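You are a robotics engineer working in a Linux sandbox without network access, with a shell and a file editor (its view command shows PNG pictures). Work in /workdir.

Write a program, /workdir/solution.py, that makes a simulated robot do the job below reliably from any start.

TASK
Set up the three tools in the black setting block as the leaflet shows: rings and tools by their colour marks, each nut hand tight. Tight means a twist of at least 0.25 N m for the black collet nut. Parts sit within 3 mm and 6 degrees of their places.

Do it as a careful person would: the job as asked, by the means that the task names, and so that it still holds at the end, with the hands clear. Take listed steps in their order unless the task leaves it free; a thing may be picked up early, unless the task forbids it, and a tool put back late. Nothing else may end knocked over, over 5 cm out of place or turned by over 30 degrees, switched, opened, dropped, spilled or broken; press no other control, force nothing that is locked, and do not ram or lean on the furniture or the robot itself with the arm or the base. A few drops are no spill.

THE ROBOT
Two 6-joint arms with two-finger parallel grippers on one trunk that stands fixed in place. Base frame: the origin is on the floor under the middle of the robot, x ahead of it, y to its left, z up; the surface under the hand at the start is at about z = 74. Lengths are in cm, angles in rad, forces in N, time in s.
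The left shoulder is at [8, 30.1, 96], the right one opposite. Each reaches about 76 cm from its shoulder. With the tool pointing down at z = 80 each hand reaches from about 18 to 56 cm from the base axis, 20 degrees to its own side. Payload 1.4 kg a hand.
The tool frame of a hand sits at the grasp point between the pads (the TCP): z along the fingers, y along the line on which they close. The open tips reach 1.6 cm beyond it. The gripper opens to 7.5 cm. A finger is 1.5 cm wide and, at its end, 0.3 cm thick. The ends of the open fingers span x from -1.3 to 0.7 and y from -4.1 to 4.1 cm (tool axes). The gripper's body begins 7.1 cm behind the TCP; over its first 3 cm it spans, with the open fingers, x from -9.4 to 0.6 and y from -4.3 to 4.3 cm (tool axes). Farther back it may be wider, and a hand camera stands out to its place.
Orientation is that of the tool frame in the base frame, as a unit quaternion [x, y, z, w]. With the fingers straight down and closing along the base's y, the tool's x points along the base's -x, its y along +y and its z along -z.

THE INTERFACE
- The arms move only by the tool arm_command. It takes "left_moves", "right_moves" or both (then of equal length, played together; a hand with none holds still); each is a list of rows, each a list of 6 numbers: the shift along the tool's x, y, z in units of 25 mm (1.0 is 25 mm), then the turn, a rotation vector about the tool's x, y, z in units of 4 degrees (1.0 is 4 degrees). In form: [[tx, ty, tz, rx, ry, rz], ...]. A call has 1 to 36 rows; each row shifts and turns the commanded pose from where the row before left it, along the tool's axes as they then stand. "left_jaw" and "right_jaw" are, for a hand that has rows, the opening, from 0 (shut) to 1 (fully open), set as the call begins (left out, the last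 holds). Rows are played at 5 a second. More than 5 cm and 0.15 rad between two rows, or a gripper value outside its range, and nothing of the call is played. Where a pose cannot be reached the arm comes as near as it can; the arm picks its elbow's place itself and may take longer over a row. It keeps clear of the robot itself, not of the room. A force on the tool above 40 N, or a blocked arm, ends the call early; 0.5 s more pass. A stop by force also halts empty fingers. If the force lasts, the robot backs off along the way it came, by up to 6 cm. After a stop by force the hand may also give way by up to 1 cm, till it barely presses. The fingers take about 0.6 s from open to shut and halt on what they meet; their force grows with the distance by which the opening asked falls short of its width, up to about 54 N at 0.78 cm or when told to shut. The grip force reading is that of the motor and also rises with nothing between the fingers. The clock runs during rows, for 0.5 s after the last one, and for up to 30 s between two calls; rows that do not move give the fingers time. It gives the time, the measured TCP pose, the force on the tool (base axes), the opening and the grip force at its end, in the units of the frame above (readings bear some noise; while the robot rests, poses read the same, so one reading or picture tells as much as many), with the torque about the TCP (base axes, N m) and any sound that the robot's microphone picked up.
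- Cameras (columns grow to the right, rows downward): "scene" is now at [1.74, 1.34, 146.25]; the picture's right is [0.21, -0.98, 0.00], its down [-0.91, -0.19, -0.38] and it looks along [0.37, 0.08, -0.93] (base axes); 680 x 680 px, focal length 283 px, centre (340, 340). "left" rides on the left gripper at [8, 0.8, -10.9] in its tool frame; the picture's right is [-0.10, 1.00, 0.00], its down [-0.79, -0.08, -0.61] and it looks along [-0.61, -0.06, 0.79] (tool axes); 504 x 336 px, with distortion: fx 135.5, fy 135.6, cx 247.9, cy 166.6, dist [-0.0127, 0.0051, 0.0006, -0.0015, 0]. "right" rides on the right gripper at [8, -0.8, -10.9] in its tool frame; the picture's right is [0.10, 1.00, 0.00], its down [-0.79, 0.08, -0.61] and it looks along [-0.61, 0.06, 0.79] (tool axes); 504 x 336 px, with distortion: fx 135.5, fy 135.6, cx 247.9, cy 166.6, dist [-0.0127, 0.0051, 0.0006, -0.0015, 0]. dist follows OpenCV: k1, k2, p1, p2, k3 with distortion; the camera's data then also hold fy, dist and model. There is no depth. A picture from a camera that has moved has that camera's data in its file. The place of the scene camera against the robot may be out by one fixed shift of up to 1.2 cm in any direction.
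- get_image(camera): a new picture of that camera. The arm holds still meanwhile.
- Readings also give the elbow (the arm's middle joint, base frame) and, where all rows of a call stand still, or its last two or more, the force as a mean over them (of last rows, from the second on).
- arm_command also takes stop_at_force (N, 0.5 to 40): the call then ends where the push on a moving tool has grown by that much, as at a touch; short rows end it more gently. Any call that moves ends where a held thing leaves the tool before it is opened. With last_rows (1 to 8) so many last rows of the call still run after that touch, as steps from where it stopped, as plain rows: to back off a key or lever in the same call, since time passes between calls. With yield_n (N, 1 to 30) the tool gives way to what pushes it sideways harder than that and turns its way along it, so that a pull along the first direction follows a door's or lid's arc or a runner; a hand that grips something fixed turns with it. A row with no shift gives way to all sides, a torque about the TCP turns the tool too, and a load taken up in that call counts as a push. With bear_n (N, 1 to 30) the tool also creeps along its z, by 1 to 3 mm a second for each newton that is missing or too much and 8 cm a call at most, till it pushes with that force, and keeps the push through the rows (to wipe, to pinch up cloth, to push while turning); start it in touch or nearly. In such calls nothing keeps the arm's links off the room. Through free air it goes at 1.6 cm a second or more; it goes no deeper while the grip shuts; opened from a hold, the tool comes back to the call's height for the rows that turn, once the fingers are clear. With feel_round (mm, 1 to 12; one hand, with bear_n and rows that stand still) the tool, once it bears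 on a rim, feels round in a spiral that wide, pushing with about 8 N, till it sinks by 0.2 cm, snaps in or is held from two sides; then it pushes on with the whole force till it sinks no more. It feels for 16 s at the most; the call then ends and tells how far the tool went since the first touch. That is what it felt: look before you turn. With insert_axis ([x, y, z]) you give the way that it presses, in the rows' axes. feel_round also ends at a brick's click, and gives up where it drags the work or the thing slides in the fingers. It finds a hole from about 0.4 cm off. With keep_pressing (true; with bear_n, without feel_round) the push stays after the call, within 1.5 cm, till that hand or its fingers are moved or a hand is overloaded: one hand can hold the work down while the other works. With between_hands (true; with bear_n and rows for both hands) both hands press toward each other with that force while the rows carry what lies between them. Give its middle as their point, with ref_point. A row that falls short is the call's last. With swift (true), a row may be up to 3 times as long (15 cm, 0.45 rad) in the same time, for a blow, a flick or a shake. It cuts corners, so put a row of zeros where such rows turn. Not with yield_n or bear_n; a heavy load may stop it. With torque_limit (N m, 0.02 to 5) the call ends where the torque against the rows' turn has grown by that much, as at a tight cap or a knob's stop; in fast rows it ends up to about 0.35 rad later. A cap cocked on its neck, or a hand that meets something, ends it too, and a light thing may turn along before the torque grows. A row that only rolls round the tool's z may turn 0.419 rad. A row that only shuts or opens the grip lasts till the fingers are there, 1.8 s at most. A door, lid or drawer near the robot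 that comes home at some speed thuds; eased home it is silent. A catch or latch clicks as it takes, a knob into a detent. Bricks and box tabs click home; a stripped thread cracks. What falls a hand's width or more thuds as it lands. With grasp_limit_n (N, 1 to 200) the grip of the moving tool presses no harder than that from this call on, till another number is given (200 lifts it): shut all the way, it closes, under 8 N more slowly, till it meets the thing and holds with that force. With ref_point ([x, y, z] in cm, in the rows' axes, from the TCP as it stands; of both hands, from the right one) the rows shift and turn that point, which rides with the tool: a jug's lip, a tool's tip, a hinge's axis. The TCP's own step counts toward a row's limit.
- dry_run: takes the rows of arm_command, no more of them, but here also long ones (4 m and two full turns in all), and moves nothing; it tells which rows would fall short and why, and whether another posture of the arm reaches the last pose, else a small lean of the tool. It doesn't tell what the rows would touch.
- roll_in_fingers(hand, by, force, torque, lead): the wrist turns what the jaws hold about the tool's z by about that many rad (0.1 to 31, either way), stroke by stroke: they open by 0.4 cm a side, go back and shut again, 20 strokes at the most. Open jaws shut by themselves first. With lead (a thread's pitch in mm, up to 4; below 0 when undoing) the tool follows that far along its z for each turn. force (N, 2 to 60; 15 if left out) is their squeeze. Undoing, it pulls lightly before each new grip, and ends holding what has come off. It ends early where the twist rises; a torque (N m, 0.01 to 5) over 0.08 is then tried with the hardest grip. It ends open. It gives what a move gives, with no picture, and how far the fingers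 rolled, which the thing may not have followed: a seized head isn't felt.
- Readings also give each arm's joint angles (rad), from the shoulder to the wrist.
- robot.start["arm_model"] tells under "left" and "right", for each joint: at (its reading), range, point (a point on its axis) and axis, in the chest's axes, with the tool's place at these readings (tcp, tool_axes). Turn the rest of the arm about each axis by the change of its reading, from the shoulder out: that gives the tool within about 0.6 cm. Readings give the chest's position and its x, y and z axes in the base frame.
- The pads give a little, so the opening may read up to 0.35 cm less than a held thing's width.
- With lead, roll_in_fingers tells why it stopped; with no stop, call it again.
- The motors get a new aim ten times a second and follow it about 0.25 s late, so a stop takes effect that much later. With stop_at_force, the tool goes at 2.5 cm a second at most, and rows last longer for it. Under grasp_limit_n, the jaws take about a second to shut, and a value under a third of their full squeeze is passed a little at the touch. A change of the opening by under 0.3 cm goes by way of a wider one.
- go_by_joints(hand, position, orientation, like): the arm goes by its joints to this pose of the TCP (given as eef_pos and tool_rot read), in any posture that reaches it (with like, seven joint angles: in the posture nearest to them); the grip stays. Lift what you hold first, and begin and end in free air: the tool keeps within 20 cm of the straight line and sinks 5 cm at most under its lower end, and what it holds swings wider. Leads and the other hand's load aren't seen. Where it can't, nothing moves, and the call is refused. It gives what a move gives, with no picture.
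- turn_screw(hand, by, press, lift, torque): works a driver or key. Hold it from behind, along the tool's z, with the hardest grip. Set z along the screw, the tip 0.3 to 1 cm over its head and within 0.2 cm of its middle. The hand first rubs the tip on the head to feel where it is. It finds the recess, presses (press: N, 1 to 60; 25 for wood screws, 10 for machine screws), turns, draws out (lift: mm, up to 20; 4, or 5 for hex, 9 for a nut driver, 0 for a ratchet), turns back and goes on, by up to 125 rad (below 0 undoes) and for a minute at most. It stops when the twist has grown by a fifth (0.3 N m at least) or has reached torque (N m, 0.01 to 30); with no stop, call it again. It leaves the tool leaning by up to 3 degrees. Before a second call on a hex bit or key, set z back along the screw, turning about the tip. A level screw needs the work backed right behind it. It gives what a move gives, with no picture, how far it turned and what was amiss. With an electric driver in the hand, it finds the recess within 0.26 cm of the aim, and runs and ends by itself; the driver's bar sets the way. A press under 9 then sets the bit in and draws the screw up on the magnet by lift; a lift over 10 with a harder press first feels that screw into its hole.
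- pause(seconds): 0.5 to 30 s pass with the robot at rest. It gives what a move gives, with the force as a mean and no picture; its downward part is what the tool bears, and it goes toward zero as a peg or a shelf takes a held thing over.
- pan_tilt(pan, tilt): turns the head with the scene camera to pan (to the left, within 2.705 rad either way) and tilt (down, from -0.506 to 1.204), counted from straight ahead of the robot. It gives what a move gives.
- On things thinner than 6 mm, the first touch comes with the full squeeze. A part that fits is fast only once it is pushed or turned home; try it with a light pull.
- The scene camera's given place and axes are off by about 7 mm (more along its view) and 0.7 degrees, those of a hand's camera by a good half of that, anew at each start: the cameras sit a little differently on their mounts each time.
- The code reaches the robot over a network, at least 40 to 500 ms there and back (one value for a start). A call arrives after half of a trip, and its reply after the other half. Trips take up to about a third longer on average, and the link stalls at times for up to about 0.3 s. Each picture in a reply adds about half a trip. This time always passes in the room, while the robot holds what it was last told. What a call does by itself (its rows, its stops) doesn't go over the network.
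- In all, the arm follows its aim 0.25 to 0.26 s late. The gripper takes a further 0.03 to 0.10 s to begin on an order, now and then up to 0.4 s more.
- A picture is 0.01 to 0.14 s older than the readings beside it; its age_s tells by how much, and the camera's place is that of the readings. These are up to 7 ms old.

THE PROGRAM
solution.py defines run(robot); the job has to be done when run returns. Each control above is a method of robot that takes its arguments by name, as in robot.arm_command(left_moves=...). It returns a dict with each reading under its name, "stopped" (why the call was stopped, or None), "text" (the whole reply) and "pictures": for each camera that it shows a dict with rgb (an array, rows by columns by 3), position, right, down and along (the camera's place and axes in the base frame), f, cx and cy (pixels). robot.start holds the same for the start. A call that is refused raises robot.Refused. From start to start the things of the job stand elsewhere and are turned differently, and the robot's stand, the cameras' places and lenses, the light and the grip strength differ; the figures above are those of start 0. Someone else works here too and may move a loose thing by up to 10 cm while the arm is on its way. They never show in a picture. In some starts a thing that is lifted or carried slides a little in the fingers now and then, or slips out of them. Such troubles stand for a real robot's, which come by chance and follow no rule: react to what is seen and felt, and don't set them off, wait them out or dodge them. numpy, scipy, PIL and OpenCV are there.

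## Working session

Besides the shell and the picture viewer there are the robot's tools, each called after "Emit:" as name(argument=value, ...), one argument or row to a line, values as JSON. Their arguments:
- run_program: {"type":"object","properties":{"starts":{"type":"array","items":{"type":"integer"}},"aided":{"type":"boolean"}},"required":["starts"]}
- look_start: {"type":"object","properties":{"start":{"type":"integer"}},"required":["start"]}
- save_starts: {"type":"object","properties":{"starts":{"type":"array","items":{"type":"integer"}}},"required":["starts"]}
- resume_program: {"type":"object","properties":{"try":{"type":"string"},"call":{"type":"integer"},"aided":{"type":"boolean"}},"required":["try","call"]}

Start 0 reads:
time: 0.0
left_eef_pos: [32.24, 31.79, 101.11]
left_tool_rot: [0.006, 1.0, 0.004, 0.003]
left_wrist_force: [0.1, -0.7, 0.9]
left_ft_torque: [0.0, 0.02, 0.04]
left_opening: 7.5
left_grip_force: 0.0
left_joint angles: [-0.054, 0.133, 0.0, 1.559, 1.443, 1.578, -0.066]
left_elbow: [11.49, 30.29, 122.2]
right_eef_pos: [30.28, -39.04, 99.88]
right_tool_rot: [0.002, 1.0, -0.006, -0.005]
right_wrist_force: [1.1, 0.2, -0.4]
right_ft_torque: [-0.02, 0.01, 0.0]
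right_opening: 7.5
right_grip_force: 0.1
right_joint angles: [-0.298, 0.115, 0.0, 1.63, 1.401, 1.585, -0.295]
right_elbow: [10.81, -31.5, 122.2]
chest position: [-0.01, -0.0, 95.99]
chest axes: [[1.0, 0.0, 0.0], [0.0, 1.0, 0.0], [0.0, 0.0, 1.0]]
head pan, tilt: [0.209, 1.182]
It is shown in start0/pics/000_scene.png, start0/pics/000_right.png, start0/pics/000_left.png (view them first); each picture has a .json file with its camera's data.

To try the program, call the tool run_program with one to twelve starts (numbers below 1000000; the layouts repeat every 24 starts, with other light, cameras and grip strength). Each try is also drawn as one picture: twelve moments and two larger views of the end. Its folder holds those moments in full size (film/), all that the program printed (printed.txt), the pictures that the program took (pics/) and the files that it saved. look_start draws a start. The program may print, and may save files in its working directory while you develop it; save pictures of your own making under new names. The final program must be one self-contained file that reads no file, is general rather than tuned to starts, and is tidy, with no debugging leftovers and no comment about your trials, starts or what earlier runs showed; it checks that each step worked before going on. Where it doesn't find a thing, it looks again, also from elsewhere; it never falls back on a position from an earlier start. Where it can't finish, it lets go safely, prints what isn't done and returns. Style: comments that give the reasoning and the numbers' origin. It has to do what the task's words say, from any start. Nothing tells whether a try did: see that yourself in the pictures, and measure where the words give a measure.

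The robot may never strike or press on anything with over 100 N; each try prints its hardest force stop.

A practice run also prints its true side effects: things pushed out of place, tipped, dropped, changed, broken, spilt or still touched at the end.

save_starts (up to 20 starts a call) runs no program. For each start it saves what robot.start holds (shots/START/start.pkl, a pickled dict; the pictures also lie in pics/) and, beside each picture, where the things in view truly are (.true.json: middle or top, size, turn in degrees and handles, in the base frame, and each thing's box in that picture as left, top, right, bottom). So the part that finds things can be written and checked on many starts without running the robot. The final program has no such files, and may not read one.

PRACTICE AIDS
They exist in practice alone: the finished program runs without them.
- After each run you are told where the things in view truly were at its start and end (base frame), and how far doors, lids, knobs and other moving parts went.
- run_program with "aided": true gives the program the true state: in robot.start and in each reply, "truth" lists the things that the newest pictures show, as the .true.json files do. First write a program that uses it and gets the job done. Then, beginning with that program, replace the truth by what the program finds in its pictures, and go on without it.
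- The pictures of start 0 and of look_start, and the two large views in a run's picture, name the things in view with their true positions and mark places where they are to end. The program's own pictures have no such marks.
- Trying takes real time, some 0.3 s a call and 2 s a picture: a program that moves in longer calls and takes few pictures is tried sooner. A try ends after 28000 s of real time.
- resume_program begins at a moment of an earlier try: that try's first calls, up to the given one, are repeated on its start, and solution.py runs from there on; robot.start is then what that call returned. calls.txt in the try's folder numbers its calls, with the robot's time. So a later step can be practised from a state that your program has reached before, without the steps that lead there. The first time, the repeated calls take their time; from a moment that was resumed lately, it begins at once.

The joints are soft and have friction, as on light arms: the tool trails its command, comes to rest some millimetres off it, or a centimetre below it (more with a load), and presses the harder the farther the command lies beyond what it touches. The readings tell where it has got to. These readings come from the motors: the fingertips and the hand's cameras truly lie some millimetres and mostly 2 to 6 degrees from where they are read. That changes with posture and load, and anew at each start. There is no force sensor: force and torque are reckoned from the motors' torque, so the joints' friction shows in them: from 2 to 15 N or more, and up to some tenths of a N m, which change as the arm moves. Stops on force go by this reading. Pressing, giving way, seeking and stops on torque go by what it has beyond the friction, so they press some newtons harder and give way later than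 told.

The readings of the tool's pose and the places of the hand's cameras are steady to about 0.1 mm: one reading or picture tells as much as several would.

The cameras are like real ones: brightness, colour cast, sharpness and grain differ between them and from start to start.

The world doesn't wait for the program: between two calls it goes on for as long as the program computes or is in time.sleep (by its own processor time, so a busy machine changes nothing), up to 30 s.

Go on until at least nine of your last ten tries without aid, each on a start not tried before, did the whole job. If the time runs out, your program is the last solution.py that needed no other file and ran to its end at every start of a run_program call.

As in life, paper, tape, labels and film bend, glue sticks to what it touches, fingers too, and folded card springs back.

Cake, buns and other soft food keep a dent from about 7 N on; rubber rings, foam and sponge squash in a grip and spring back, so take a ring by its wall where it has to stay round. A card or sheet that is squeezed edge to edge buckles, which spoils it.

```bash
cd /workdir; ls -laR . | head -50; cat start0/pics/*.json; nproc; free -g; python3 -c "import cv2, numpy, scipy; print(cv2.__version__, numpy.__version__, scipy.__version__)"
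```

```text
.:
total 16
drwxr-xr-x  4 agent agent 4096 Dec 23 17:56 .
drwxr-xr-x 22 root  root  4096 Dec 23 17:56 ..
drwxr-xr-x  2 agent agent 4096 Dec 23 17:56 pics
drwxr-xr-x  3 agent agent 4096 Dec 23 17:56 start0

./pics:
total 8
drwxr-xr-x 2 agent agent 4096 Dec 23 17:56 .
drwxr-xr-x 4 agent agent 4096 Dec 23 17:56 ..

./start0:
total 12
drwxr-xr-x 3 agent agent 4096 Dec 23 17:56 .
drwxr-xr-x 4 agent agent 4096 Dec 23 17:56 ..
drwxr-xr-x 2 agent agent 4096 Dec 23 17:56 pics

./start0/pics:
total 1032
drwxr-xr-x 2 agent agent   4096 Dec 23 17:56 .
drwxr-xr-x 3 agent agent   4096 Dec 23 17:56 ..
-rw-r--r-- 1 agent agent    275 Jan  1  1970 000_left.json
-rw-r--r-- 1 agent agent 237700 Jan  1  1970 000_left.png
-rw-r--r-- 1 agent agent    277 Jan  1  1970 000_right.json
-rw-r--r-- 1 agent agent 224955 Jan  1  1970 000_right.png
-rw-r--r-- 1 agent agent    193 Jan  1  1970 000_scene.json
-rw-r--r-- 1 agent agent 566902 Jan  1  1970 000_scene.png
{"position": [24.06, 32.73, 111.96], "right": [0.1092, 0.994, 0.0061], "down": [0.7827, -0.0898, 0.6159], "along": [0.6128, -0.0625, -0.7878], "f": 135.5, "cx": 247.9, "cy": 166.6, "fy": 135.6, "dist": [-0.0127, 0.0051, 0.0006, -0.0015, 0], "model": "radial", "age_s": 0.122}{"position": [22.35, -39.67, 111.03], "right": [-0.0946, 0.9954, -0.0128], "down": [0.7935, 0.0831, 0.6029], "along": [0.6013, 0.0469, -0.7977], "f": 135.5, "cx": 247.9, "cy": 166.6, "fy": 135.6, "dist": [-0.0127, 0.0051, 0.0006, -0.0015, 0], "model": "radial", "age_s": 0.115}{"position": [1.74, 1.34, 146.25], "right": [0.2076, -0.9782, 0.0], "down": [-0.9052, -0.1921, -0.379], "along": [0.3708, 0.0787, -0.9254], "f": 282.7, "cx": 340.0, "cy": 340.0, "age_s": 0.105}2
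               total        used        free      shared  buff/cache   available
Mem:               3           0           3           0           0           3
Swap:              0           0           0
4.12.0 2.3.5 1.16.1
```

View /workdir/start0/pics/000_scene.png

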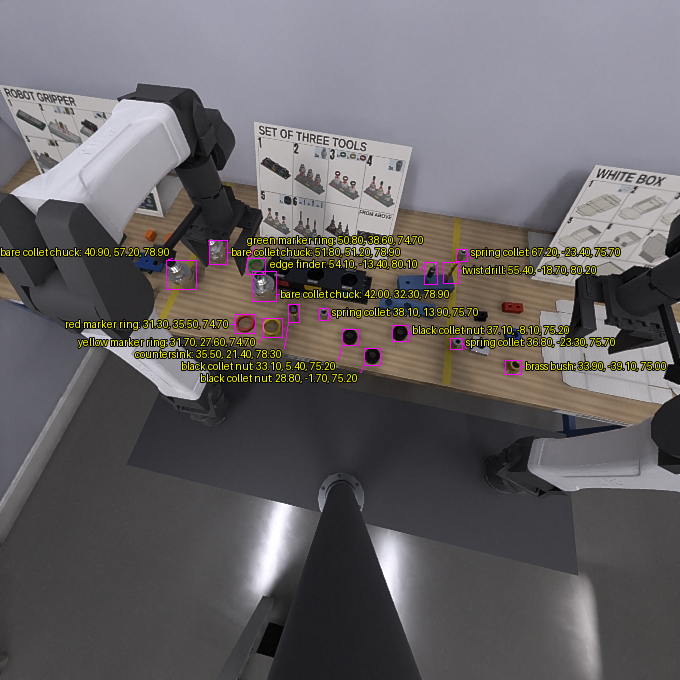

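View /workdir/start0/pics/000_right.png

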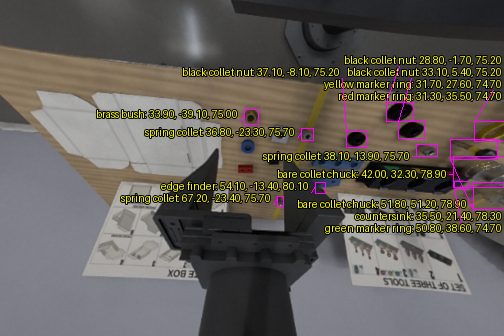

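View /workdir/start0/pics/000_left.png

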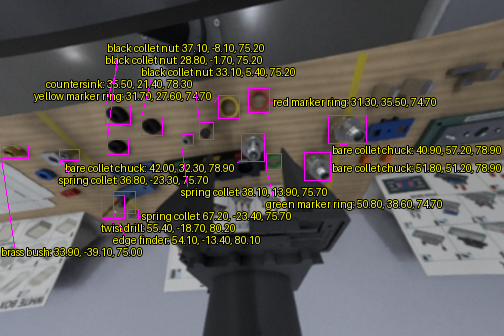

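Emit:
save_starts(
  starts=[0,1,2,3,4,5,6,7,8,9,10,11,12,13,14,15,16,17,18,19],
)

```text
shots/0: start.pkl, pics/000_scene.true.json, pics/000_right.true.json, pics/000_left.true.json
shots/1: start.pkl, pics/000_scene.true.json, pics/000_right.true.json, pics/000_left.true.json
shots/2: start.pkl, pics/000_scene.true.json, pics/000_right.true.json, pics/000_left.true.json
shots/3: start.pkl, pics/000_scene.true.json, pics/000_right.true.json, pics/000_left.true.json
shots/4: start.pkl, pics/000_scene.true.json, pics/000_right.true.json, pics/000_left.true.json
shots/5: start.pkl, pics/000_scene.true.json, pics/000_right.true.json, pics/000_left.true.json
shots/6: start.pkl, pics/000_scene.true.json, pics/000_right.true.json, pics/000_left.true.json
shots/7: start.pkl, pics/000_scene.true.json, pics/000_right.true.json, pics/000_left.true.json
shots/8: start.pkl, pics/000_scene.true.json, pics/000_right.true.json, pics/000_left.true.json
shots/9: start.pkl, pics/000_scene.true.json, pics/000_right.true.json, pics/000_left.true.json
shots/10: start.pkl, pics/000_scene.true.json, pics/000_right.true.json, pics/000_left.true.json
shots/11: start.pkl, pics/000_scene.true.json, pics/000_right.true.json, pics/000_left.true.json
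shots/12: start.pkl, pics/000_scene.true.json, pics/000_right.true.json, pics/000_left.true.json
shots/13: start.pkl, pics/000_scene.true.json, pics/000_right.true.json, pics/000_left.true.json
shots/14: start.pkl, pics/000_scene.true.json, pics/000_right.true.json, pics/000_left.true.json
shots/15: start.pkl, pics/000_scene.true.json, pics/000_right.true.json, pics/000_left.true.json
shots/16: start.pkl, pics/000_scene.true.json, pics/000_right.true.json, pics/000_left.true.json
shots/17: start.pkl, pics/000_scene.true.json, pics/000_right.true.json, pics/000_left.true.json
shots/18: start.pkl, pics/000_scene.true.json, pics/000_right.true.json, pics/000_left.true.json
shots/19: start.pkl, pics/000_scene.true.json, pics/000_right.true.json, pics/000_left.true.json
```

Emit:
save_starts(
  starts=[20,21,22,23],
)

```text
shots/20: start.pkl, pics/000_scene.true.json, pics/000_right.true.json, pics/000_left.true.json
shots/21: start.pkl, pics/000_scene.true.json, pics/000_right.true.json, pics/000_left.true.json
shots/22: start.pkl, pics/000_scene.true.json, pics/000_right.true.json, pics/000_left.true.json
shots/23: start.pkl, pics/000_scene.true.json, pics/000_right.true.json, pics/000_left.true.json
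```

```bash
cd /workdir; ls -R shots/0; cat shots/0/pics/000_scene.true.json; echo; python3 -c "
import pickle
d=pickle.load(open('shots/0/start.pkl','rb'))
for k,v in d.items():
    if k=='pictures':
        for c,p in v.items(): print(c,{a:(b.shape if hasattr(b,'shape') else b) for a,b in p.items()})
    else: print(k,':',v)
"
```

```text
shots/0:
pics
start.pkl

shots/0/pics:
000_left.json
000_left.png
000_left.true.json
000_right.json
000_right.png
000_right.true.json
000_scene.json
000_scene.png
000_scene.true.json
{"time_s": 0.0, "things": [{"name": "bare collet chuck", "centre": [42.0, 32.3, 78.9], "size": [6.3, 5.3, 9.8], "yaw": -50.0, "tilt": 0, "foot_top_z": [74.0, 83.8], "box": [252, 271, 276, 301]}, {"name": "red marker ring", "centre": [31.3, 35.5, 74.7], "size": [5.3, 5.3, 1.4], "yaw": -123.0, "tilt": 0, "foot_top_z": [74.0, 75.4], "box": [235, 314, 255, 333]}, {"name": "spring collet", "centre": [36.8, -23.3, 75.7], "size": [2.5, 2.5, 3.4], "yaw": 47.0, "tilt": 0, "foot_top_z": [74.0, 77.4], "box": [450, 338, 462, 349]}, {"name": "twist drill", "centre": [55.4, -18.7, 80.2], "size": [1.2, 1.2, 11.4], "yaw": 14.0, "tilt": 0, "foot_top_z": [74.5, 85.9], "box": [443, 262, 458, 283]}, {"name": "bare collet chuck", "centre": [51.8, 51.2, 78.9], "size": [6.3, 5.3, 9.8], "yaw": 7.0, "tilt": 0, "foot_top_z": [74.0, 83.8], "box": [209, 240, 227, 264]}, {"name": "yellow marker ring", "centre": [31.7, 27.6, 74.7], "size": [5.3, 5.3, 1.4], "yaw": 179.0, "tilt": 0, "foot_top_z": [74.0, 75.4], "box": [262, 318, 282, 337]}, {"name": "spring collet", "centre": [38.1, 13.9, 75.7], "size": [2.5, 2.5, 3.4], "yaw": -164.0, "tilt": 0, "foot_top_z": [74.0, 77.4], "box": [319, 308, 328, 320]}, {"name": "countersink", "centre": [35.5, 21.4, 78.3], "size": [2.5, 2.5, 8.5], "yaw":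 43.0, "tilt": 0, "foot_top_z": [74.0, 82.5], "box": [288, 304, 299, 322]}, {"name": "bare collet chuck", "centre": [40.9, 57.2, 78.9], "size": [6.3, 5.3, 9.8], "yaw": -52.0, "tilt": 0, "foot_top_z": [74.0, 83.8], "box": [166, 260, 196, 289]}, {"name": "green marker ring", "centre": [50.8, 38.6, 74.7], "size": [5.3, 5.3, 1.4], "yaw": 73.0, "tilt": 0, "foot_top_z": [74.0, 75.4], "box": [247, 258, 265, 274]}, {"name": "spring collet", "centre": [67.2, -23.4, 75.7], "size": [2.5, 2.5, 3.4], "yaw": -154.0, "tilt": 0, "foot_top_z": [74.0, 77.4], "box": [456, 249, 467, 261]}, {"name": "edge finder", "centre": [54.1, -13.4, 80.1], "size": [1.8, 1.8, 11.2], "yaw": 14.0, "tilt": 0, "foot_top_z": [74.5, 85.7], "box": [424, 262, 437, 284]}, {"name": "black collet nut", "centre": [33.1, 5.4, 75.2], "size": [4.2, 4.2, 2.3], "yaw": -90.0, "tilt": 0, "foot_top_z": [74.0, 76.3], "box": [342, 329, 358, 345]}, {"name": "black collet nut", "centre": [28.8, -1.7, 75.2], "size": [4.2, 4.2, 2.3], "yaw": -47.0, "tilt": 0, "foot_top_z": [74.0, 76.3], "box": [364, 348, 380, 365]}, {"name": "black collet nut", "centre": [37.1, -8.1, 75.2], "size": [4.2, 4.2, 2.3], "yaw": 96.0, "tilt": 0, "foot_top_z": [74.0, 76.3], "box": [392, 325, 408, 341]}, {"name": "brass bush", "centre": [33.9, -39.1, 75.0], "size": [3.8, 3.8, 2.0], "yaw": -90.0, "tilt": 0, "foot_top_z": [74.0, 76.0], "box": [505, 360, 521, 374]}]}
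stopped : None
text : time: 0.0
left_eef_pos: [32.24, 31.79, 101.11]
left_tool_rot: [0.006, 1.0, 0.004, 0.003]
left_wrist_force: [0.1, -0.7, 0.9]
left_ft_torque: [0.0, 0.02, 0.04]
left_opening: 7.5
left_grip_force: 0.0
left_joint angles: [-0.054, 0.133, 0.0, 1.559, 1.443, 1.578, -0.066]
left_elbow: [11.49, 30.29, 122.2]
right_eef_pos: [30.28, -39.04, 99.88]
right_tool_rot: [0.002, 1.0, -0.006, -0.005]
right_wrist_force: [1.1, 0.2, -0.4]
right_ft_torque: [-0.02, 0.01, 0.0]
right_opening: 7.5
right_grip_force: 0.1
right_joint angles: [-0.298, 0.115, 0.0, 1.63, 1.401, 1.585, -0.295]
right_elbow: [10.81, -31.5, 122.2]
chest position: [-0.01, -0.0, 95.99]
chest axes: [[1.0, 0.0, 0.0], [0.0, 1.0, 0.0], [0.0, 0.0, 1.0]]
head pan, tilt: [0.209, 1.182]
time : 0.0
left_eef_pos : [32.24, 31.79, 101.11]
left_tool_rot : [0.006, 1.0, 0.004, 0.003]
left_wrist_force : [0.1, -0.7, 0.9]
left_ft_torque : [0.0, 0.02, 0.04]
left_opening : 7.5
left_grip_force : 0.0
left_joint angles : [-0.054, 0.133, 0.0, 1.559, 1.443, 1.578, -0.066]
left_elbow : [11.49, 30.29, 122.2]
right_eef_pos : [30.28, -39.04, 99.88]
right_tool_rot : [0.002, 1.0, -0.006, -0.005]
right_wrist_force : [1.1, 0.2, -0.4]
right_ft_torque : [-0.02, 0.01, 0.0]
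right_opening : 7.5
right_grip_force : 0.1
right_joint angles : [-0.298, 0.115, 0.0, 1.63, 1.401, 1.585, -0.295]
right_elbow : [10.81, -31.5, 122.2]
chest position : [-0.01, -0.0, 95.99]
chest axes : [[1.0, 0.0, 0.0], [0.0, 1.0, 0.0], [0.0, 0.0, 1.0]]
head pan, tilt : [0.209, 1.182]
scene {'position': (3,), 'right': (3,), 'down': (3,), 'along': (3,), 'f': 282.7, 'cx': 340.0, 'cy': 340.0, 'age_s': 0.105, 'rgb': (680, 680, 3)}
right {'position': (3,), 'right': (3,), 'down': (3,), 'along': (3,), 'f': 135.5, 'cx': 247.9, 'cy': 166.6, 'fy': 135.6, 'dist': (5,), 'model': 'radial', 'age_s': 0.115, 'rgb': (336, 504, 3)}
left {'position': (3,), 'right': (3,), 'down': (3,), 'along': (3,), 'f': 135.5, 'cx': 247.9, 'cy': 166.6, 'fy': 135.6, 'dist': (5,), 'model': 'radial', 'age_s': 0.122, 'rgb': (336, 504, 3)}
arm_model : {'left': {'at': [-0.05376, 0.13282, 0.0, 1.55928, 1.44321, 1.57813, -0.06615], 'range': [[-2.58309, 3.01942], [-1.53589, 2.05949], [0.0, 0.0], [0.03491, 3.05433], [-1.53589, 1.53589], [0.03491, 3.10669], [-2.05949, 2.05949]], 'point': [[6.0, 30.0, -4.09], [8.0, 30.1, 0.0], [8.0, 30.1, 0.0], [11.49, 30.29, 26.17], [36.5, 31.64, 29.16], [40.49, 31.86, 21.79], [36.57, 31.67, 18.23]], 'axis': [[0.0, 0.0, -1.0], [-0.0537, 0.9986, 0.0], [0.0, 0.0, 0.0], [-0.0537, 0.9986, 0.0], [-0.0537, 0.9986, 0.0], [0.9985, 0.0537, 0.0065], [-0.006, -0.0077, 1.0]], 'slides': [False, False, False, False, False, False, False], 'tcp': [32.25, 31.83, 5.11], 'tool_axes': [[-0.9999, 0.0123, -0.006], [0.0123, 0.9999, 0.0078], [0.006, 0.0077, -1.0]]}, 'right': {'at': [-0.29793, 0.11484, 0.0, 1.63084, 1.40185, 1.58493, -0.29409], 'range': [[-2.58309, 3.01942], [-1.53589, 2.05949], [0.0, 0.0], [0.03491, 3.05433], [-1.53589, 1.53589], [0.03491, 3.10669], [-2.05949, 2.05949]], 'point': [[6.0, -30.0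, -4.09], [7.91, -30.58, 0.0], [7.91, -30.58, 0.0], [10.81, -31.47, 26.23], [34.87, -38.86, 27.87], [38.6, -40.01, 20.45], [34.79, -38.89, 16.94]], 'axis': [[0.0, 0.0, 1.0], [0.2935, 0.956, 0.0], [0.0, 0.0, 0.0], [0.2935, 0.956, 0.0], [0.2935, 0.956, 0.0], [-0.9559, 0.2935, 0.0058], [-0.0097, -0.0117, -0.9999]], 'slides': [False, False, False, False, False, False, False], 'tcp': [30.26, -39.03, 3.89], 'tool_axes': [[-0.9999, 0.0038, 0.0097], [0.0037, 0.9999, -0.0118], [-0.0097, -0.0117, -0.9999]]}}
```

View /workdir/shots/0/pics/000_scene.png

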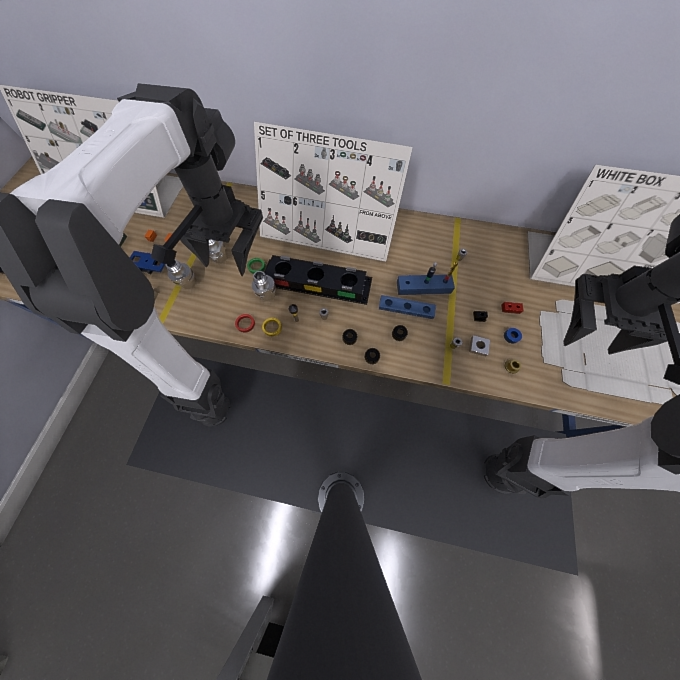

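```bash
cd /workdir; mkdir -p tmp; cat > crop.py <<'E'
import sys,cv2
p=sys.argv[1]; x0,y0,x1,y1,s=map(int,sys.argv[2:7]); out=sys.argv[7]
im=cv2.imread(p)[y0:y1,x0:x1]
cv2.imwrite(out,cv2.resize(im,None,fx=s,fy=s,interpolation=cv2.INTER_CUBIC))
E
python3 crop.py shots/0/pics/000_scene.png 240 110 420 270 6 tmp/a.png; python3 crop.py shots/0/pics/000_scene.png 150 230 540 390 4 tmp/b.png
```

```text
(no output)
```

View /workdir/tmp/a.png

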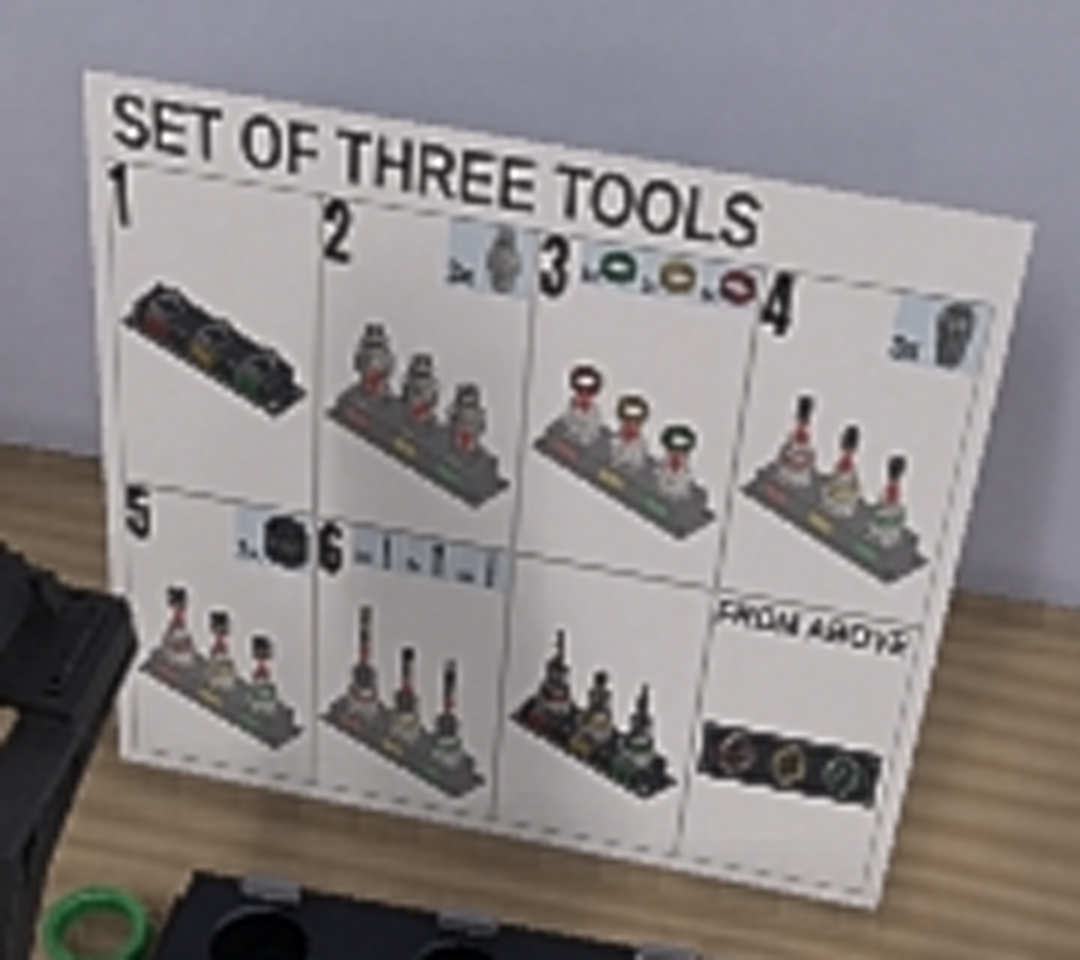

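View /workdir/tmp/b.png

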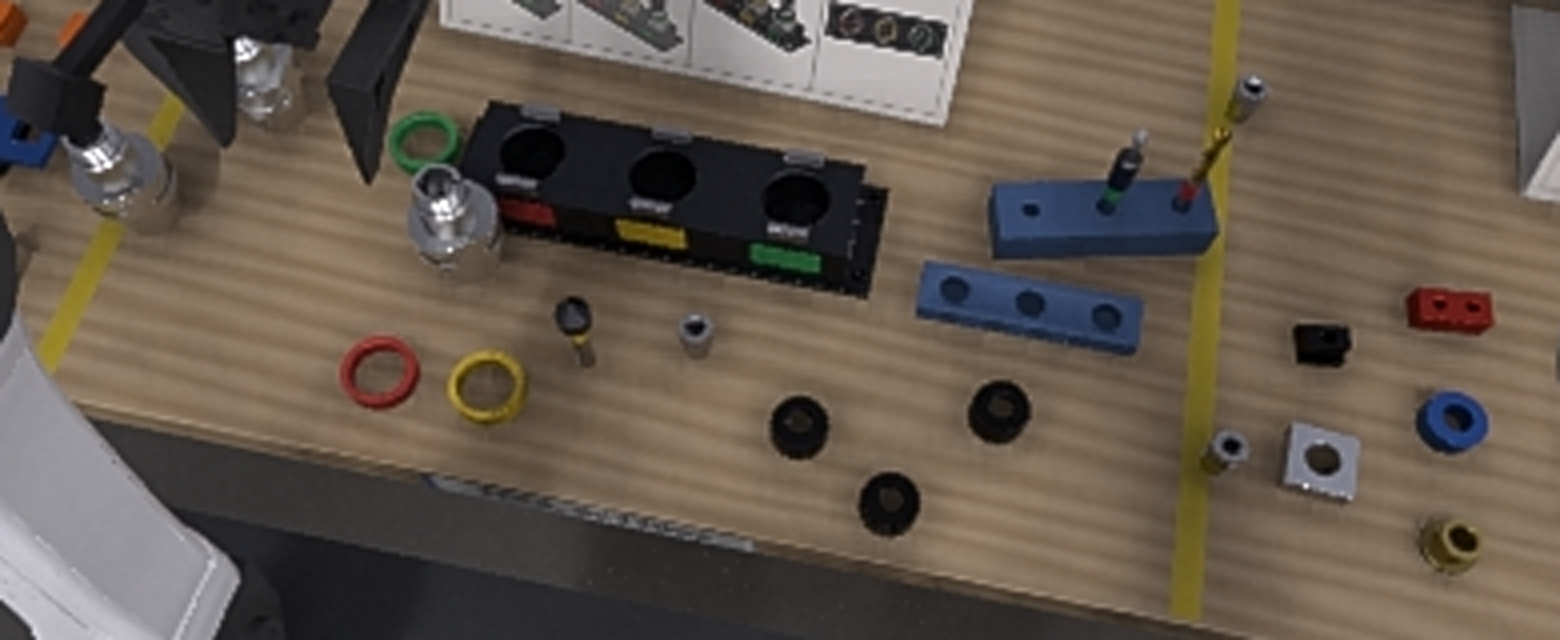

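Emit:
look_start(
  start=1,
)

```text
time: 0.0
left_eef_pos: [24.84, 30.62, 97.51]
left_tool_rot: [0.006, 1.0, 0.003, 0.003]
left_wrist_force: [0.1, 0.8, 0.0]
left_ft_torque: [-0.05, -0.01, -0.05]
left_opening: 7.5
left_grip_force: 0.0
left_joint angles: [-0.019, -0.155, 0.0, 1.986, 1.306, 1.578, -0.031]
left_elbow: [3.89, 29.99, 122.11]
right_eef_pos: [31.01, -37.38, 97.26]
right_tool_rot: [0.002, 1.0, -0.007, -0.005]
right_wrist_force: [-0.6, 0.2, -0.1]
right_ft_torque: [0.01, -0.02, 0.0]
right_opening: 7.5
right_grip_force: 0.1
right_joint angles: [-0.237, 0.124, 0.0, 1.724, 1.299, 1.587, -0.234]
right_elbow: [11.12, -31.2, 122.19]
chest position: [0.02, 0.02, 95.99]
chest axes: [[1.0, 0.0, 0.0], [0.0, 1.0, 0.0], [0.0, 0.0, 1.0]]
head pan, tilt: [0.173, 0.942]
pictures: runs/003_start1/pics/000_scene.png, runs/003_start1/pics/000_right.png, runs/003_start1/pics/000_left.png
```

```bash
cd /workdir; python3 - <<'E'
import cv2,numpy as np
for g in range(4):
    ims=[cv2.imread(f'shots/{i}/pics/000_scene.png') for i in range(g*6,g*6+6)]
    for i,im in enumerate(ims): cv2.putText(im,str(g*6+i),(10,30),0,1,(0,255,255),2)
    cv2.imwrite(f'tmp/g{g}.png',np.vstack([np.hstack(ims[:3]),np.hstack(ims[3:])]))
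E
python3 - <<'E'
import json
for s in range(24):
    th={}
    for c in ['scene','left','right']:
        for t in json.load(open(f'/workdir/shots/{s}/pics/000_{c}.true.json'))['things']:
            th[(t['name'],tuple(t['centre']))]=t
    print('start',s)
    for k in sorted(th):
        t=th[k]; print('   ',t['name'],t['centre'],t['size'],t['yaw'],t['tilt'],t['foot_top_z'], {a:b for a,b in t.items() if a not in('name','centre','size','yaw','tilt','foot_top_z','box')} or '')
    if s>5: break
E
```

```text
start 0
    bare collet chuck [40.9, 57.2, 78.9] [6.3, 5.3, 9.8] -52.0 0 [74.0, 83.8] 
    bare collet chuck [42.0, 32.3, 78.9] [6.3, 5.3, 9.8] -50.0 0 [74.0, 83.8] 
    bare collet chuck [51.8, 51.2, 78.9] [6.3, 5.3, 9.8] 7.0 0 [74.0, 83.8] 
    black collet nut [28.8, -1.7, 75.2] [4.2, 4.2, 2.3] -47.0 0 [74.0, 76.3] 
    black collet nut [33.1, 5.4, 75.2] [4.2, 4.2, 2.3] -90.0 0 [74.0, 76.3] 
    black collet nut [37.1, -8.1, 75.2] [4.2, 4.2, 2.3] 96.0 0 [74.0, 76.3] 
    brass bush [33.9, -39.1, 75.0] [3.8, 3.8, 2.0] -90.0 0 [74.0, 76.0] 
    countersink [35.5, 21.4, 78.3] [2.5, 2.5, 8.5] 43.0 0 [74.0, 82.5] 
    edge finder [54.1, -13.4, 80.1] [1.8, 1.8, 11.2] 14.0 0 [74.5, 85.7] 
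    green marker ring [50.8, 38.6, 74.7] [5.3, 5.3, 1.4] 73.0 0 [74.0, 75.4] 
    red marker ring [31.3, 35.5, 74.7] [5.3, 5.3, 1.4] -123.0 0 [74.0, 75.4] 
    spring collet [36.8, -23.3, 75.7] [2.5, 2.5, 3.4] 47.0 0 [74.0, 77.4] 
    spring collet [38.1, 13.9, 75.7] [2.5, 2.5, 3.4] -164.0 0 [74.0, 77.4] 
    spring collet [67.2, -23.4, 75.7] [2.5, 2.5, 3.4] -154.0 0 [74.0, 77.4] 
    twist drill [55.4, -18.7, 80.2] [1.2, 1.2, 11.4] 14.0 0 [74.5, 85.9] 
    yellow marker ring [31.7, 27.6, 74.7] [5.3, 5.3, 1.4] 179.0 0 [74.0, 75.4] 
start 1
    bare collet chuck [31.2, 24.5, 78.9] [6.3, 5.3, 9.8] -33.0 0 [74.0, 83.8] 
    bare collet chuck [51.0, 47.1, 78.9] [6.3, 5.3, 9.8] -48.0 0 [74.0, 83.8] 
    bare collet chuck [67.1, 46.1, 78.9] [6.3, 5.3, 9.8] -127.0 0 [74.0, 83.8] 
    black collet nut [31.4, 6.3, 75.2] [4.2, 4.2, 2.3] 15.0 0 [74.0, 76.3] 
    black collet nut [36.7, -8.7, 75.2] [4.2, 4.2, 2.3] 21.0 0 [74.0, 76.3] 
    black collet nut [39.4, -20.1, 75.2] [4.2, 4.2, 2.3] 65.0 0 [74.0, 76.3] 
    brass bush [33.9, -39.1, 75.0] [3.8, 3.8, 2.0] -90.0 0 [74.0, 76.0] 
    countersink [61.7, -14.0, 78.3] [2.5, 2.5, 8.5] -157.0 0 [74.0, 82.5] 
    edge finder [53.6, -11.8, 80.1] [1.8, 1.8, 11.2] -7.0 0 [74.5, 85.7] 
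    green marker ring [41.0, 54.1, 74.7] [5.3, 5.3, 1.4] 175.0 0 [74.0, 75.4] 
    red marker ring [32.7, 39.5, 74.7] [5.3, 5.3, 1.4] 14.0 0 [74.0, 75.4] 
    spring collet [29.4, 14.6, 75.7] [2.5, 2.5, 3.4] 29.0 0 [74.0, 77.4] 
    spring collet [37.2, 4.7, 75.7] [2.5, 2.5, 3.4] -105.0 0 [74.0, 77.4] 
    spring collet [38.0, 16.4, 75.7] [2.5, 2.5, 3.4] -100.0 0 [74.0, 77.4] 
    twist drill [53.0, -17.2, 80.2] [1.2, 1.2, 11.4] -7.0 0 [74.5, 85.9] 
    yellow marker ring [41.4, 27.0, 74.7] [5.3, 5.3, 1.4] 166.0 0 [74.0, 75.4] 
start 2
    bare collet chuck [45.1, 25.2, 78.9] [6.3, 5.3, 9.8] 163.0 0 [74.0, 83.8] 
    bare collet chuck [57.0, -1.7, 78.9] [6.3, 5.3, 9.8] -174.0 0 [74.0, 83.8] 
    bare collet chuck [66.6, 27.4, 78.9] [6.3, 5.3, 9.8] 4.0 0 [74.0, 83.8] 
    black collet nut [30.3, -33.6, 75.2] [4.2, 4.2, 2.3] -176.0 0 [74.0, 76.3] 
    black collet nut [37.9, -38.1, 75.2] [4.2, 4.2, 2.3] -95.0 0 [74.0, 76.3] 
    black collet nut [41.4, -8.9, 75.2] [4.2, 4.2, 2.3] 176.0 0 [74.0, 76.3] 
    collet stand [45.9, -39.1, 74.8] [16.0, 4.0, 1.7] -90.0 0 [74.0, 75.7] 
    countersink [30.9, -14.4, 78.3] [2.5, 2.5, 8.5] -118.0 0 [74.0, 82.5] 
    edge finder [54.0, -36.0, 80.1] [1.8, 1.8, 11.2] 15.0 0 [74.5, 85.7] 
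    green marker ring [31.1, 22.1, 74.7] [5.3, 5.3, 1.4] -1.0 0 [74.0, 75.4] 
    red marker ring [39.6, 13.4, 74.7] [5.3, 5.3, 1.4] -121.0 0 [74.0, 75.4] 
    spring collet [36.2, -45.5, 75.7] [2.5, 2.5, 3.4] 128.0 0 [74.0, 77.4] 
    spring collet [37.5, -51.7, 75.7] [2.5, 2.5, 3.4] 14.0 0 [74.0, 77.4] 
    spring collet [60.8, -50.3, 75.7] [2.5, 2.5, 3.4] -31.0 0 [74.0, 77.4] 
    twist drill [55.4, -41.3, 80.2] [1.2, 1.2, 11.4] 15.0 0 [74.5, 85.9] 
    yellow marker ring [34.1, 2.0, 74.7] [5.3, 5.3, 1.4] -64.0 0 [74.0, 75.4] 
start 3
    aluminium gripper finger [38.9, 40.9, 77.1] [2.6, 3.0, 6.2] -90.0 0 [74.0, 80.2] 
    bare collet chuck [43.7, -13.4, 78.9] [6.3, 5.3, 9.8] 166.0 0 [74.0, 83.8] 
    bare collet chuck [46.1, 25.1, 78.9] [6.3, 5.3, 9.8] -158.0 0 [74.0, 83.8] 
    bare collet chuck [57.6, 27.6, 78.9] [6.3, 5.3, 9.8] -137.0 0 [74.0, 83.8] 
    black collet nut [34.0, -19.7, 75.2] [4.2, 4.2, 2.3] 19.0 0 [74.0, 76.3] 
    black collet nut [35.3, -8.6, 75.2] [4.2, 4.2, 2.3] 53.0 0 [74.0, 76.3] 
    black collet nut [41.2, -25.7, 75.2] [4.2, 4.2, 2.3] -120.0 0 [74.0, 76.3] 
    countersink [49.1, -49.5, 78.3] [2.5, 2.5, 8.5] 107.0 0 [74.0, 82.5] 
    edge finder [62.6, -35.0, 80.1] [1.8, 1.8, 11.2] 8.0 0 [74.5, 85.7] 
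    green marker ring [35.8, 22.3, 74.7] [5.3, 5.3, 1.4] 131.0 0 [74.0, 75.4] 
    red marker ring [49.3, 15.4, 74.7] [5.3, 5.3, 1.4] -140.0 0 [74.0, 75.4] 
    spring collet [40.9, -35.3, 75.7] [2.5, 2.5, 3.4] 145.0 0 [74.0, 77.4] 
    spring collet [56.2, -34.0, 75.7] [2.5, 2.5, 3.4] -93.0 0 [74.0, 77.4] 
    spring collet [62.8, -22.1, 75.7] [2.5, 2.5, 3.4] 143.0 0 [74.0, 77.4] 
    twist drill [63.4, -40.4, 80.2] [1.2, 1.2, 11.4] 8.0 0 [74.5, 85.9] 
    yellow marker ring [39.8, 3.1, 74.7] [5.3, 5.3, 1.4] 66.0 0 [74.0, 75.4] 
start 4
    bare collet chuck [41.2, 22.7, 78.9] [6.3, 5.3, 9.8] 8.0 0 [74.0, 83.8] 
    bare collet chuck [47.8, 31.4, 78.9] [6.3, 5.3, 9.8] -147.0 0 [74.0, 83.8] 
    bare collet chuck [56.5, 18.1, 78.9] [6.3, 5.3, 9.8] -157.0 0 [74.0, 83.8] 
    black collet nut [36.2, -20.1, 75.2] [4.2, 4.2, 2.3] 165.0 0 [74.0, 76.3] 
    black collet nut [38.4, -11.7, 75.2] [4.2, 4.2, 2.3] -42.0 0 [74.0, 76.3] 
    black collet nut [39.0, -4.1, 75.2] [4.2, 4.2, 2.3] -116.0 0 [74.0, 76.3] 
    brass bush [33.9, -49.1, 75.0] [3.8, 3.8, 2.0] -90.0 0 [74.0, 76.0] 
    countersink [67.0, -20.8, 78.3] [2.5, 2.5, 8.5] -164.0 0 [74.0, 82.5] 
    edge finder [53.1, -15.7, 80.1] [1.8, 1.8, 11.2] -1.0 0 [74.5, 85.7] 
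    green marker ring [33.7, 32.1, 74.7] [5.3, 5.3, 1.4] 54.0 0 [74.0, 75.4] 
    red marker ring [32.3, 19.1, 74.7] [5.3, 5.3, 1.4] -178.0 0 [74.0, 75.4] 
    spring collet [32.6, -5.4, 75.7] [2.5, 2.5, 3.4] 74.0 0 [74.0, 77.4] 
    spring collet [42.2, -32.3, 75.7] [2.5, 2.5, 3.4] 82.0 0 [74.0, 77.4] 
    spring collet [61.2, -26.9, 75.7] [2.5, 2.5, 3.4] 133.0 0 [74.0, 77.4] 
    twist drill [53.0, -21.2, 80.2] [1.2, 1.2, 11.4] -1.0 0 [74.5, 85.9] 
    yellow marker ring [41.6, 6.0, 74.7] [5.3, 5.3, 1.4] 172.0 0 [74.0, 75.4] 
start 5
    bare collet chuck [35.7, 20.2, 78.9] [6.3, 5.3, 9.8] -176.0 0 [74.0, 83.8] 
    bare collet chuck [55.5, 40.3, 78.9] [6.3, 5.3, 9.8] 40.0 0 [74.0, 83.8] 
    bare collet chuck [56.1, 27.5, 78.9] [6.3, 5.3, 9.8] -115.0 0 [74.0, 83.8] 
    black collet nut [36.4, 2.8, 75.2] [4.2, 4.2, 2.3] -102.0 0 [74.0, 76.3] 
    black collet nut [40.8, -25.9, 75.2] [4.2, 4.2, 2.3] -125.0 0 [74.0, 76.3] 
    black collet nut [44.9, -0.6, 75.2] [4.2, 4.2, 2.3] -180.0 0 [74.0, 76.3] 
    countersink [61.0, 7.4, 78.3] [2.5, 2.5, 8.5] 158.0 0 [74.0, 82.5] 
    edge finder [64.3, -21.7, 80.1] [1.8, 1.8, 11.2] 0.0 0 [74.5, 85.7] 
    green marker ring [41.5, 36.4, 74.7] [5.3, 5.3, 1.4] 2.0 0 [74.0, 75.4] 
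    red marker ring [45.3, 24.9, 74.7] [5.3, 5.3, 1.4] 39.0 0 [74.0, 75.4] 
    spring collet [43.7, -36.5, 75.7] [2.5, 2.5, 3.4] -160.0 0 [74.0, 77.4] 
    spring collet [44.5, -16.1, 75.7] [2.5, 2.5, 3.4] -130.0 0 [74.0, 77.4] 
    spring collet [54.1, -28.9, 75.7] [2.5, 2.5, 3.4] 60.0 0 [74.0, 77.4] 
    square flange [42.9, -45.1, 74.8] [4.6, 4.6, 1.6] -95.0 0 [74.0, 75.6] 
    twist drill [64.3, -27.2, 80.2] [1.2, 1.2, 11.4] 0.0 0 [74.5, 85.9] 
    yellow marker ring [45.7, 7.2, 74.7] [5.3, 5.3, 1.4] 37.0 0 [74.0, 75.4] 
start 6
    bare collet chuck [35.7, 23.3, 78.9] [6.3, 5.3, 9.8] 113.0 0 [74.0, 83.8] 
    bare collet chuck [52.2, 33.5, 78.9] [6.3, 5.3, 9.8] 105.0 0 [74.0, 83.8] 
    bare collet chuck [64.7, 51.0, 78.9] [6.3, 5.3, 9.8] 75.0 0 [74.0, 83.8] 
    black collet nut [41.0, -1.3, 75.2] [4.2, 4.2, 2.3] 42.0 0 [74.0, 76.3] 
    black collet nut [41.8, -11.5, 75.2] [4.2, 4.2, 2.3] 175.0 0 [74.0, 76.3] 
    black collet nut [43.1, -24.1, 75.2] [4.2, 4.2, 2.3] 61.0 0 [74.0, 76.3] 
    brass bush [38.9, -44.1, 75.0] [3.8, 3.8, 2.0] -90.0 0 [74.0, 76.0] 
    countersink [35.8, -22.1, 78.3] [2.5, 2.5, 8.5] 152.0 0 [74.0, 82.5] 
    edge finder [62.8, -11.1, 80.1] [1.8, 1.8, 11.2] -3.0 0 [74.5, 85.7] 
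    green marker ring [40.8, 45.0, 74.7] [5.3, 5.3, 1.4] -12.0 0 [74.0, 75.4] 
    red marker ring [38.4, 34.0, 74.7] [5.3, 5.3, 1.4] 17.0 0 [74.0, 75.4] 
    spring collet [30.8, -16.7, 75.7] [2.5, 2.5, 3.4] -33.0 0 [74.0, 77.4] 
    spring collet [33.4, 3.7, 75.7] [2.5, 2.5, 3.4] -25.0 0 [74.0, 77.4] 
    spring collet [40.3, 11.8, 75.7] [2.5, 2.5, 3.4] 161.0 0 [74.0, 77.4] 
    twist drill [62.5, -16.6, 80.2] [1.2, 1.2, 11.4] -3.0 0 [74.5, 85.9] 
    yellow marker ring [46.1, 22.6, 74.7] [5.3, 5.3, 1.4] -20.0 0 [74.0, 75.4] 
```

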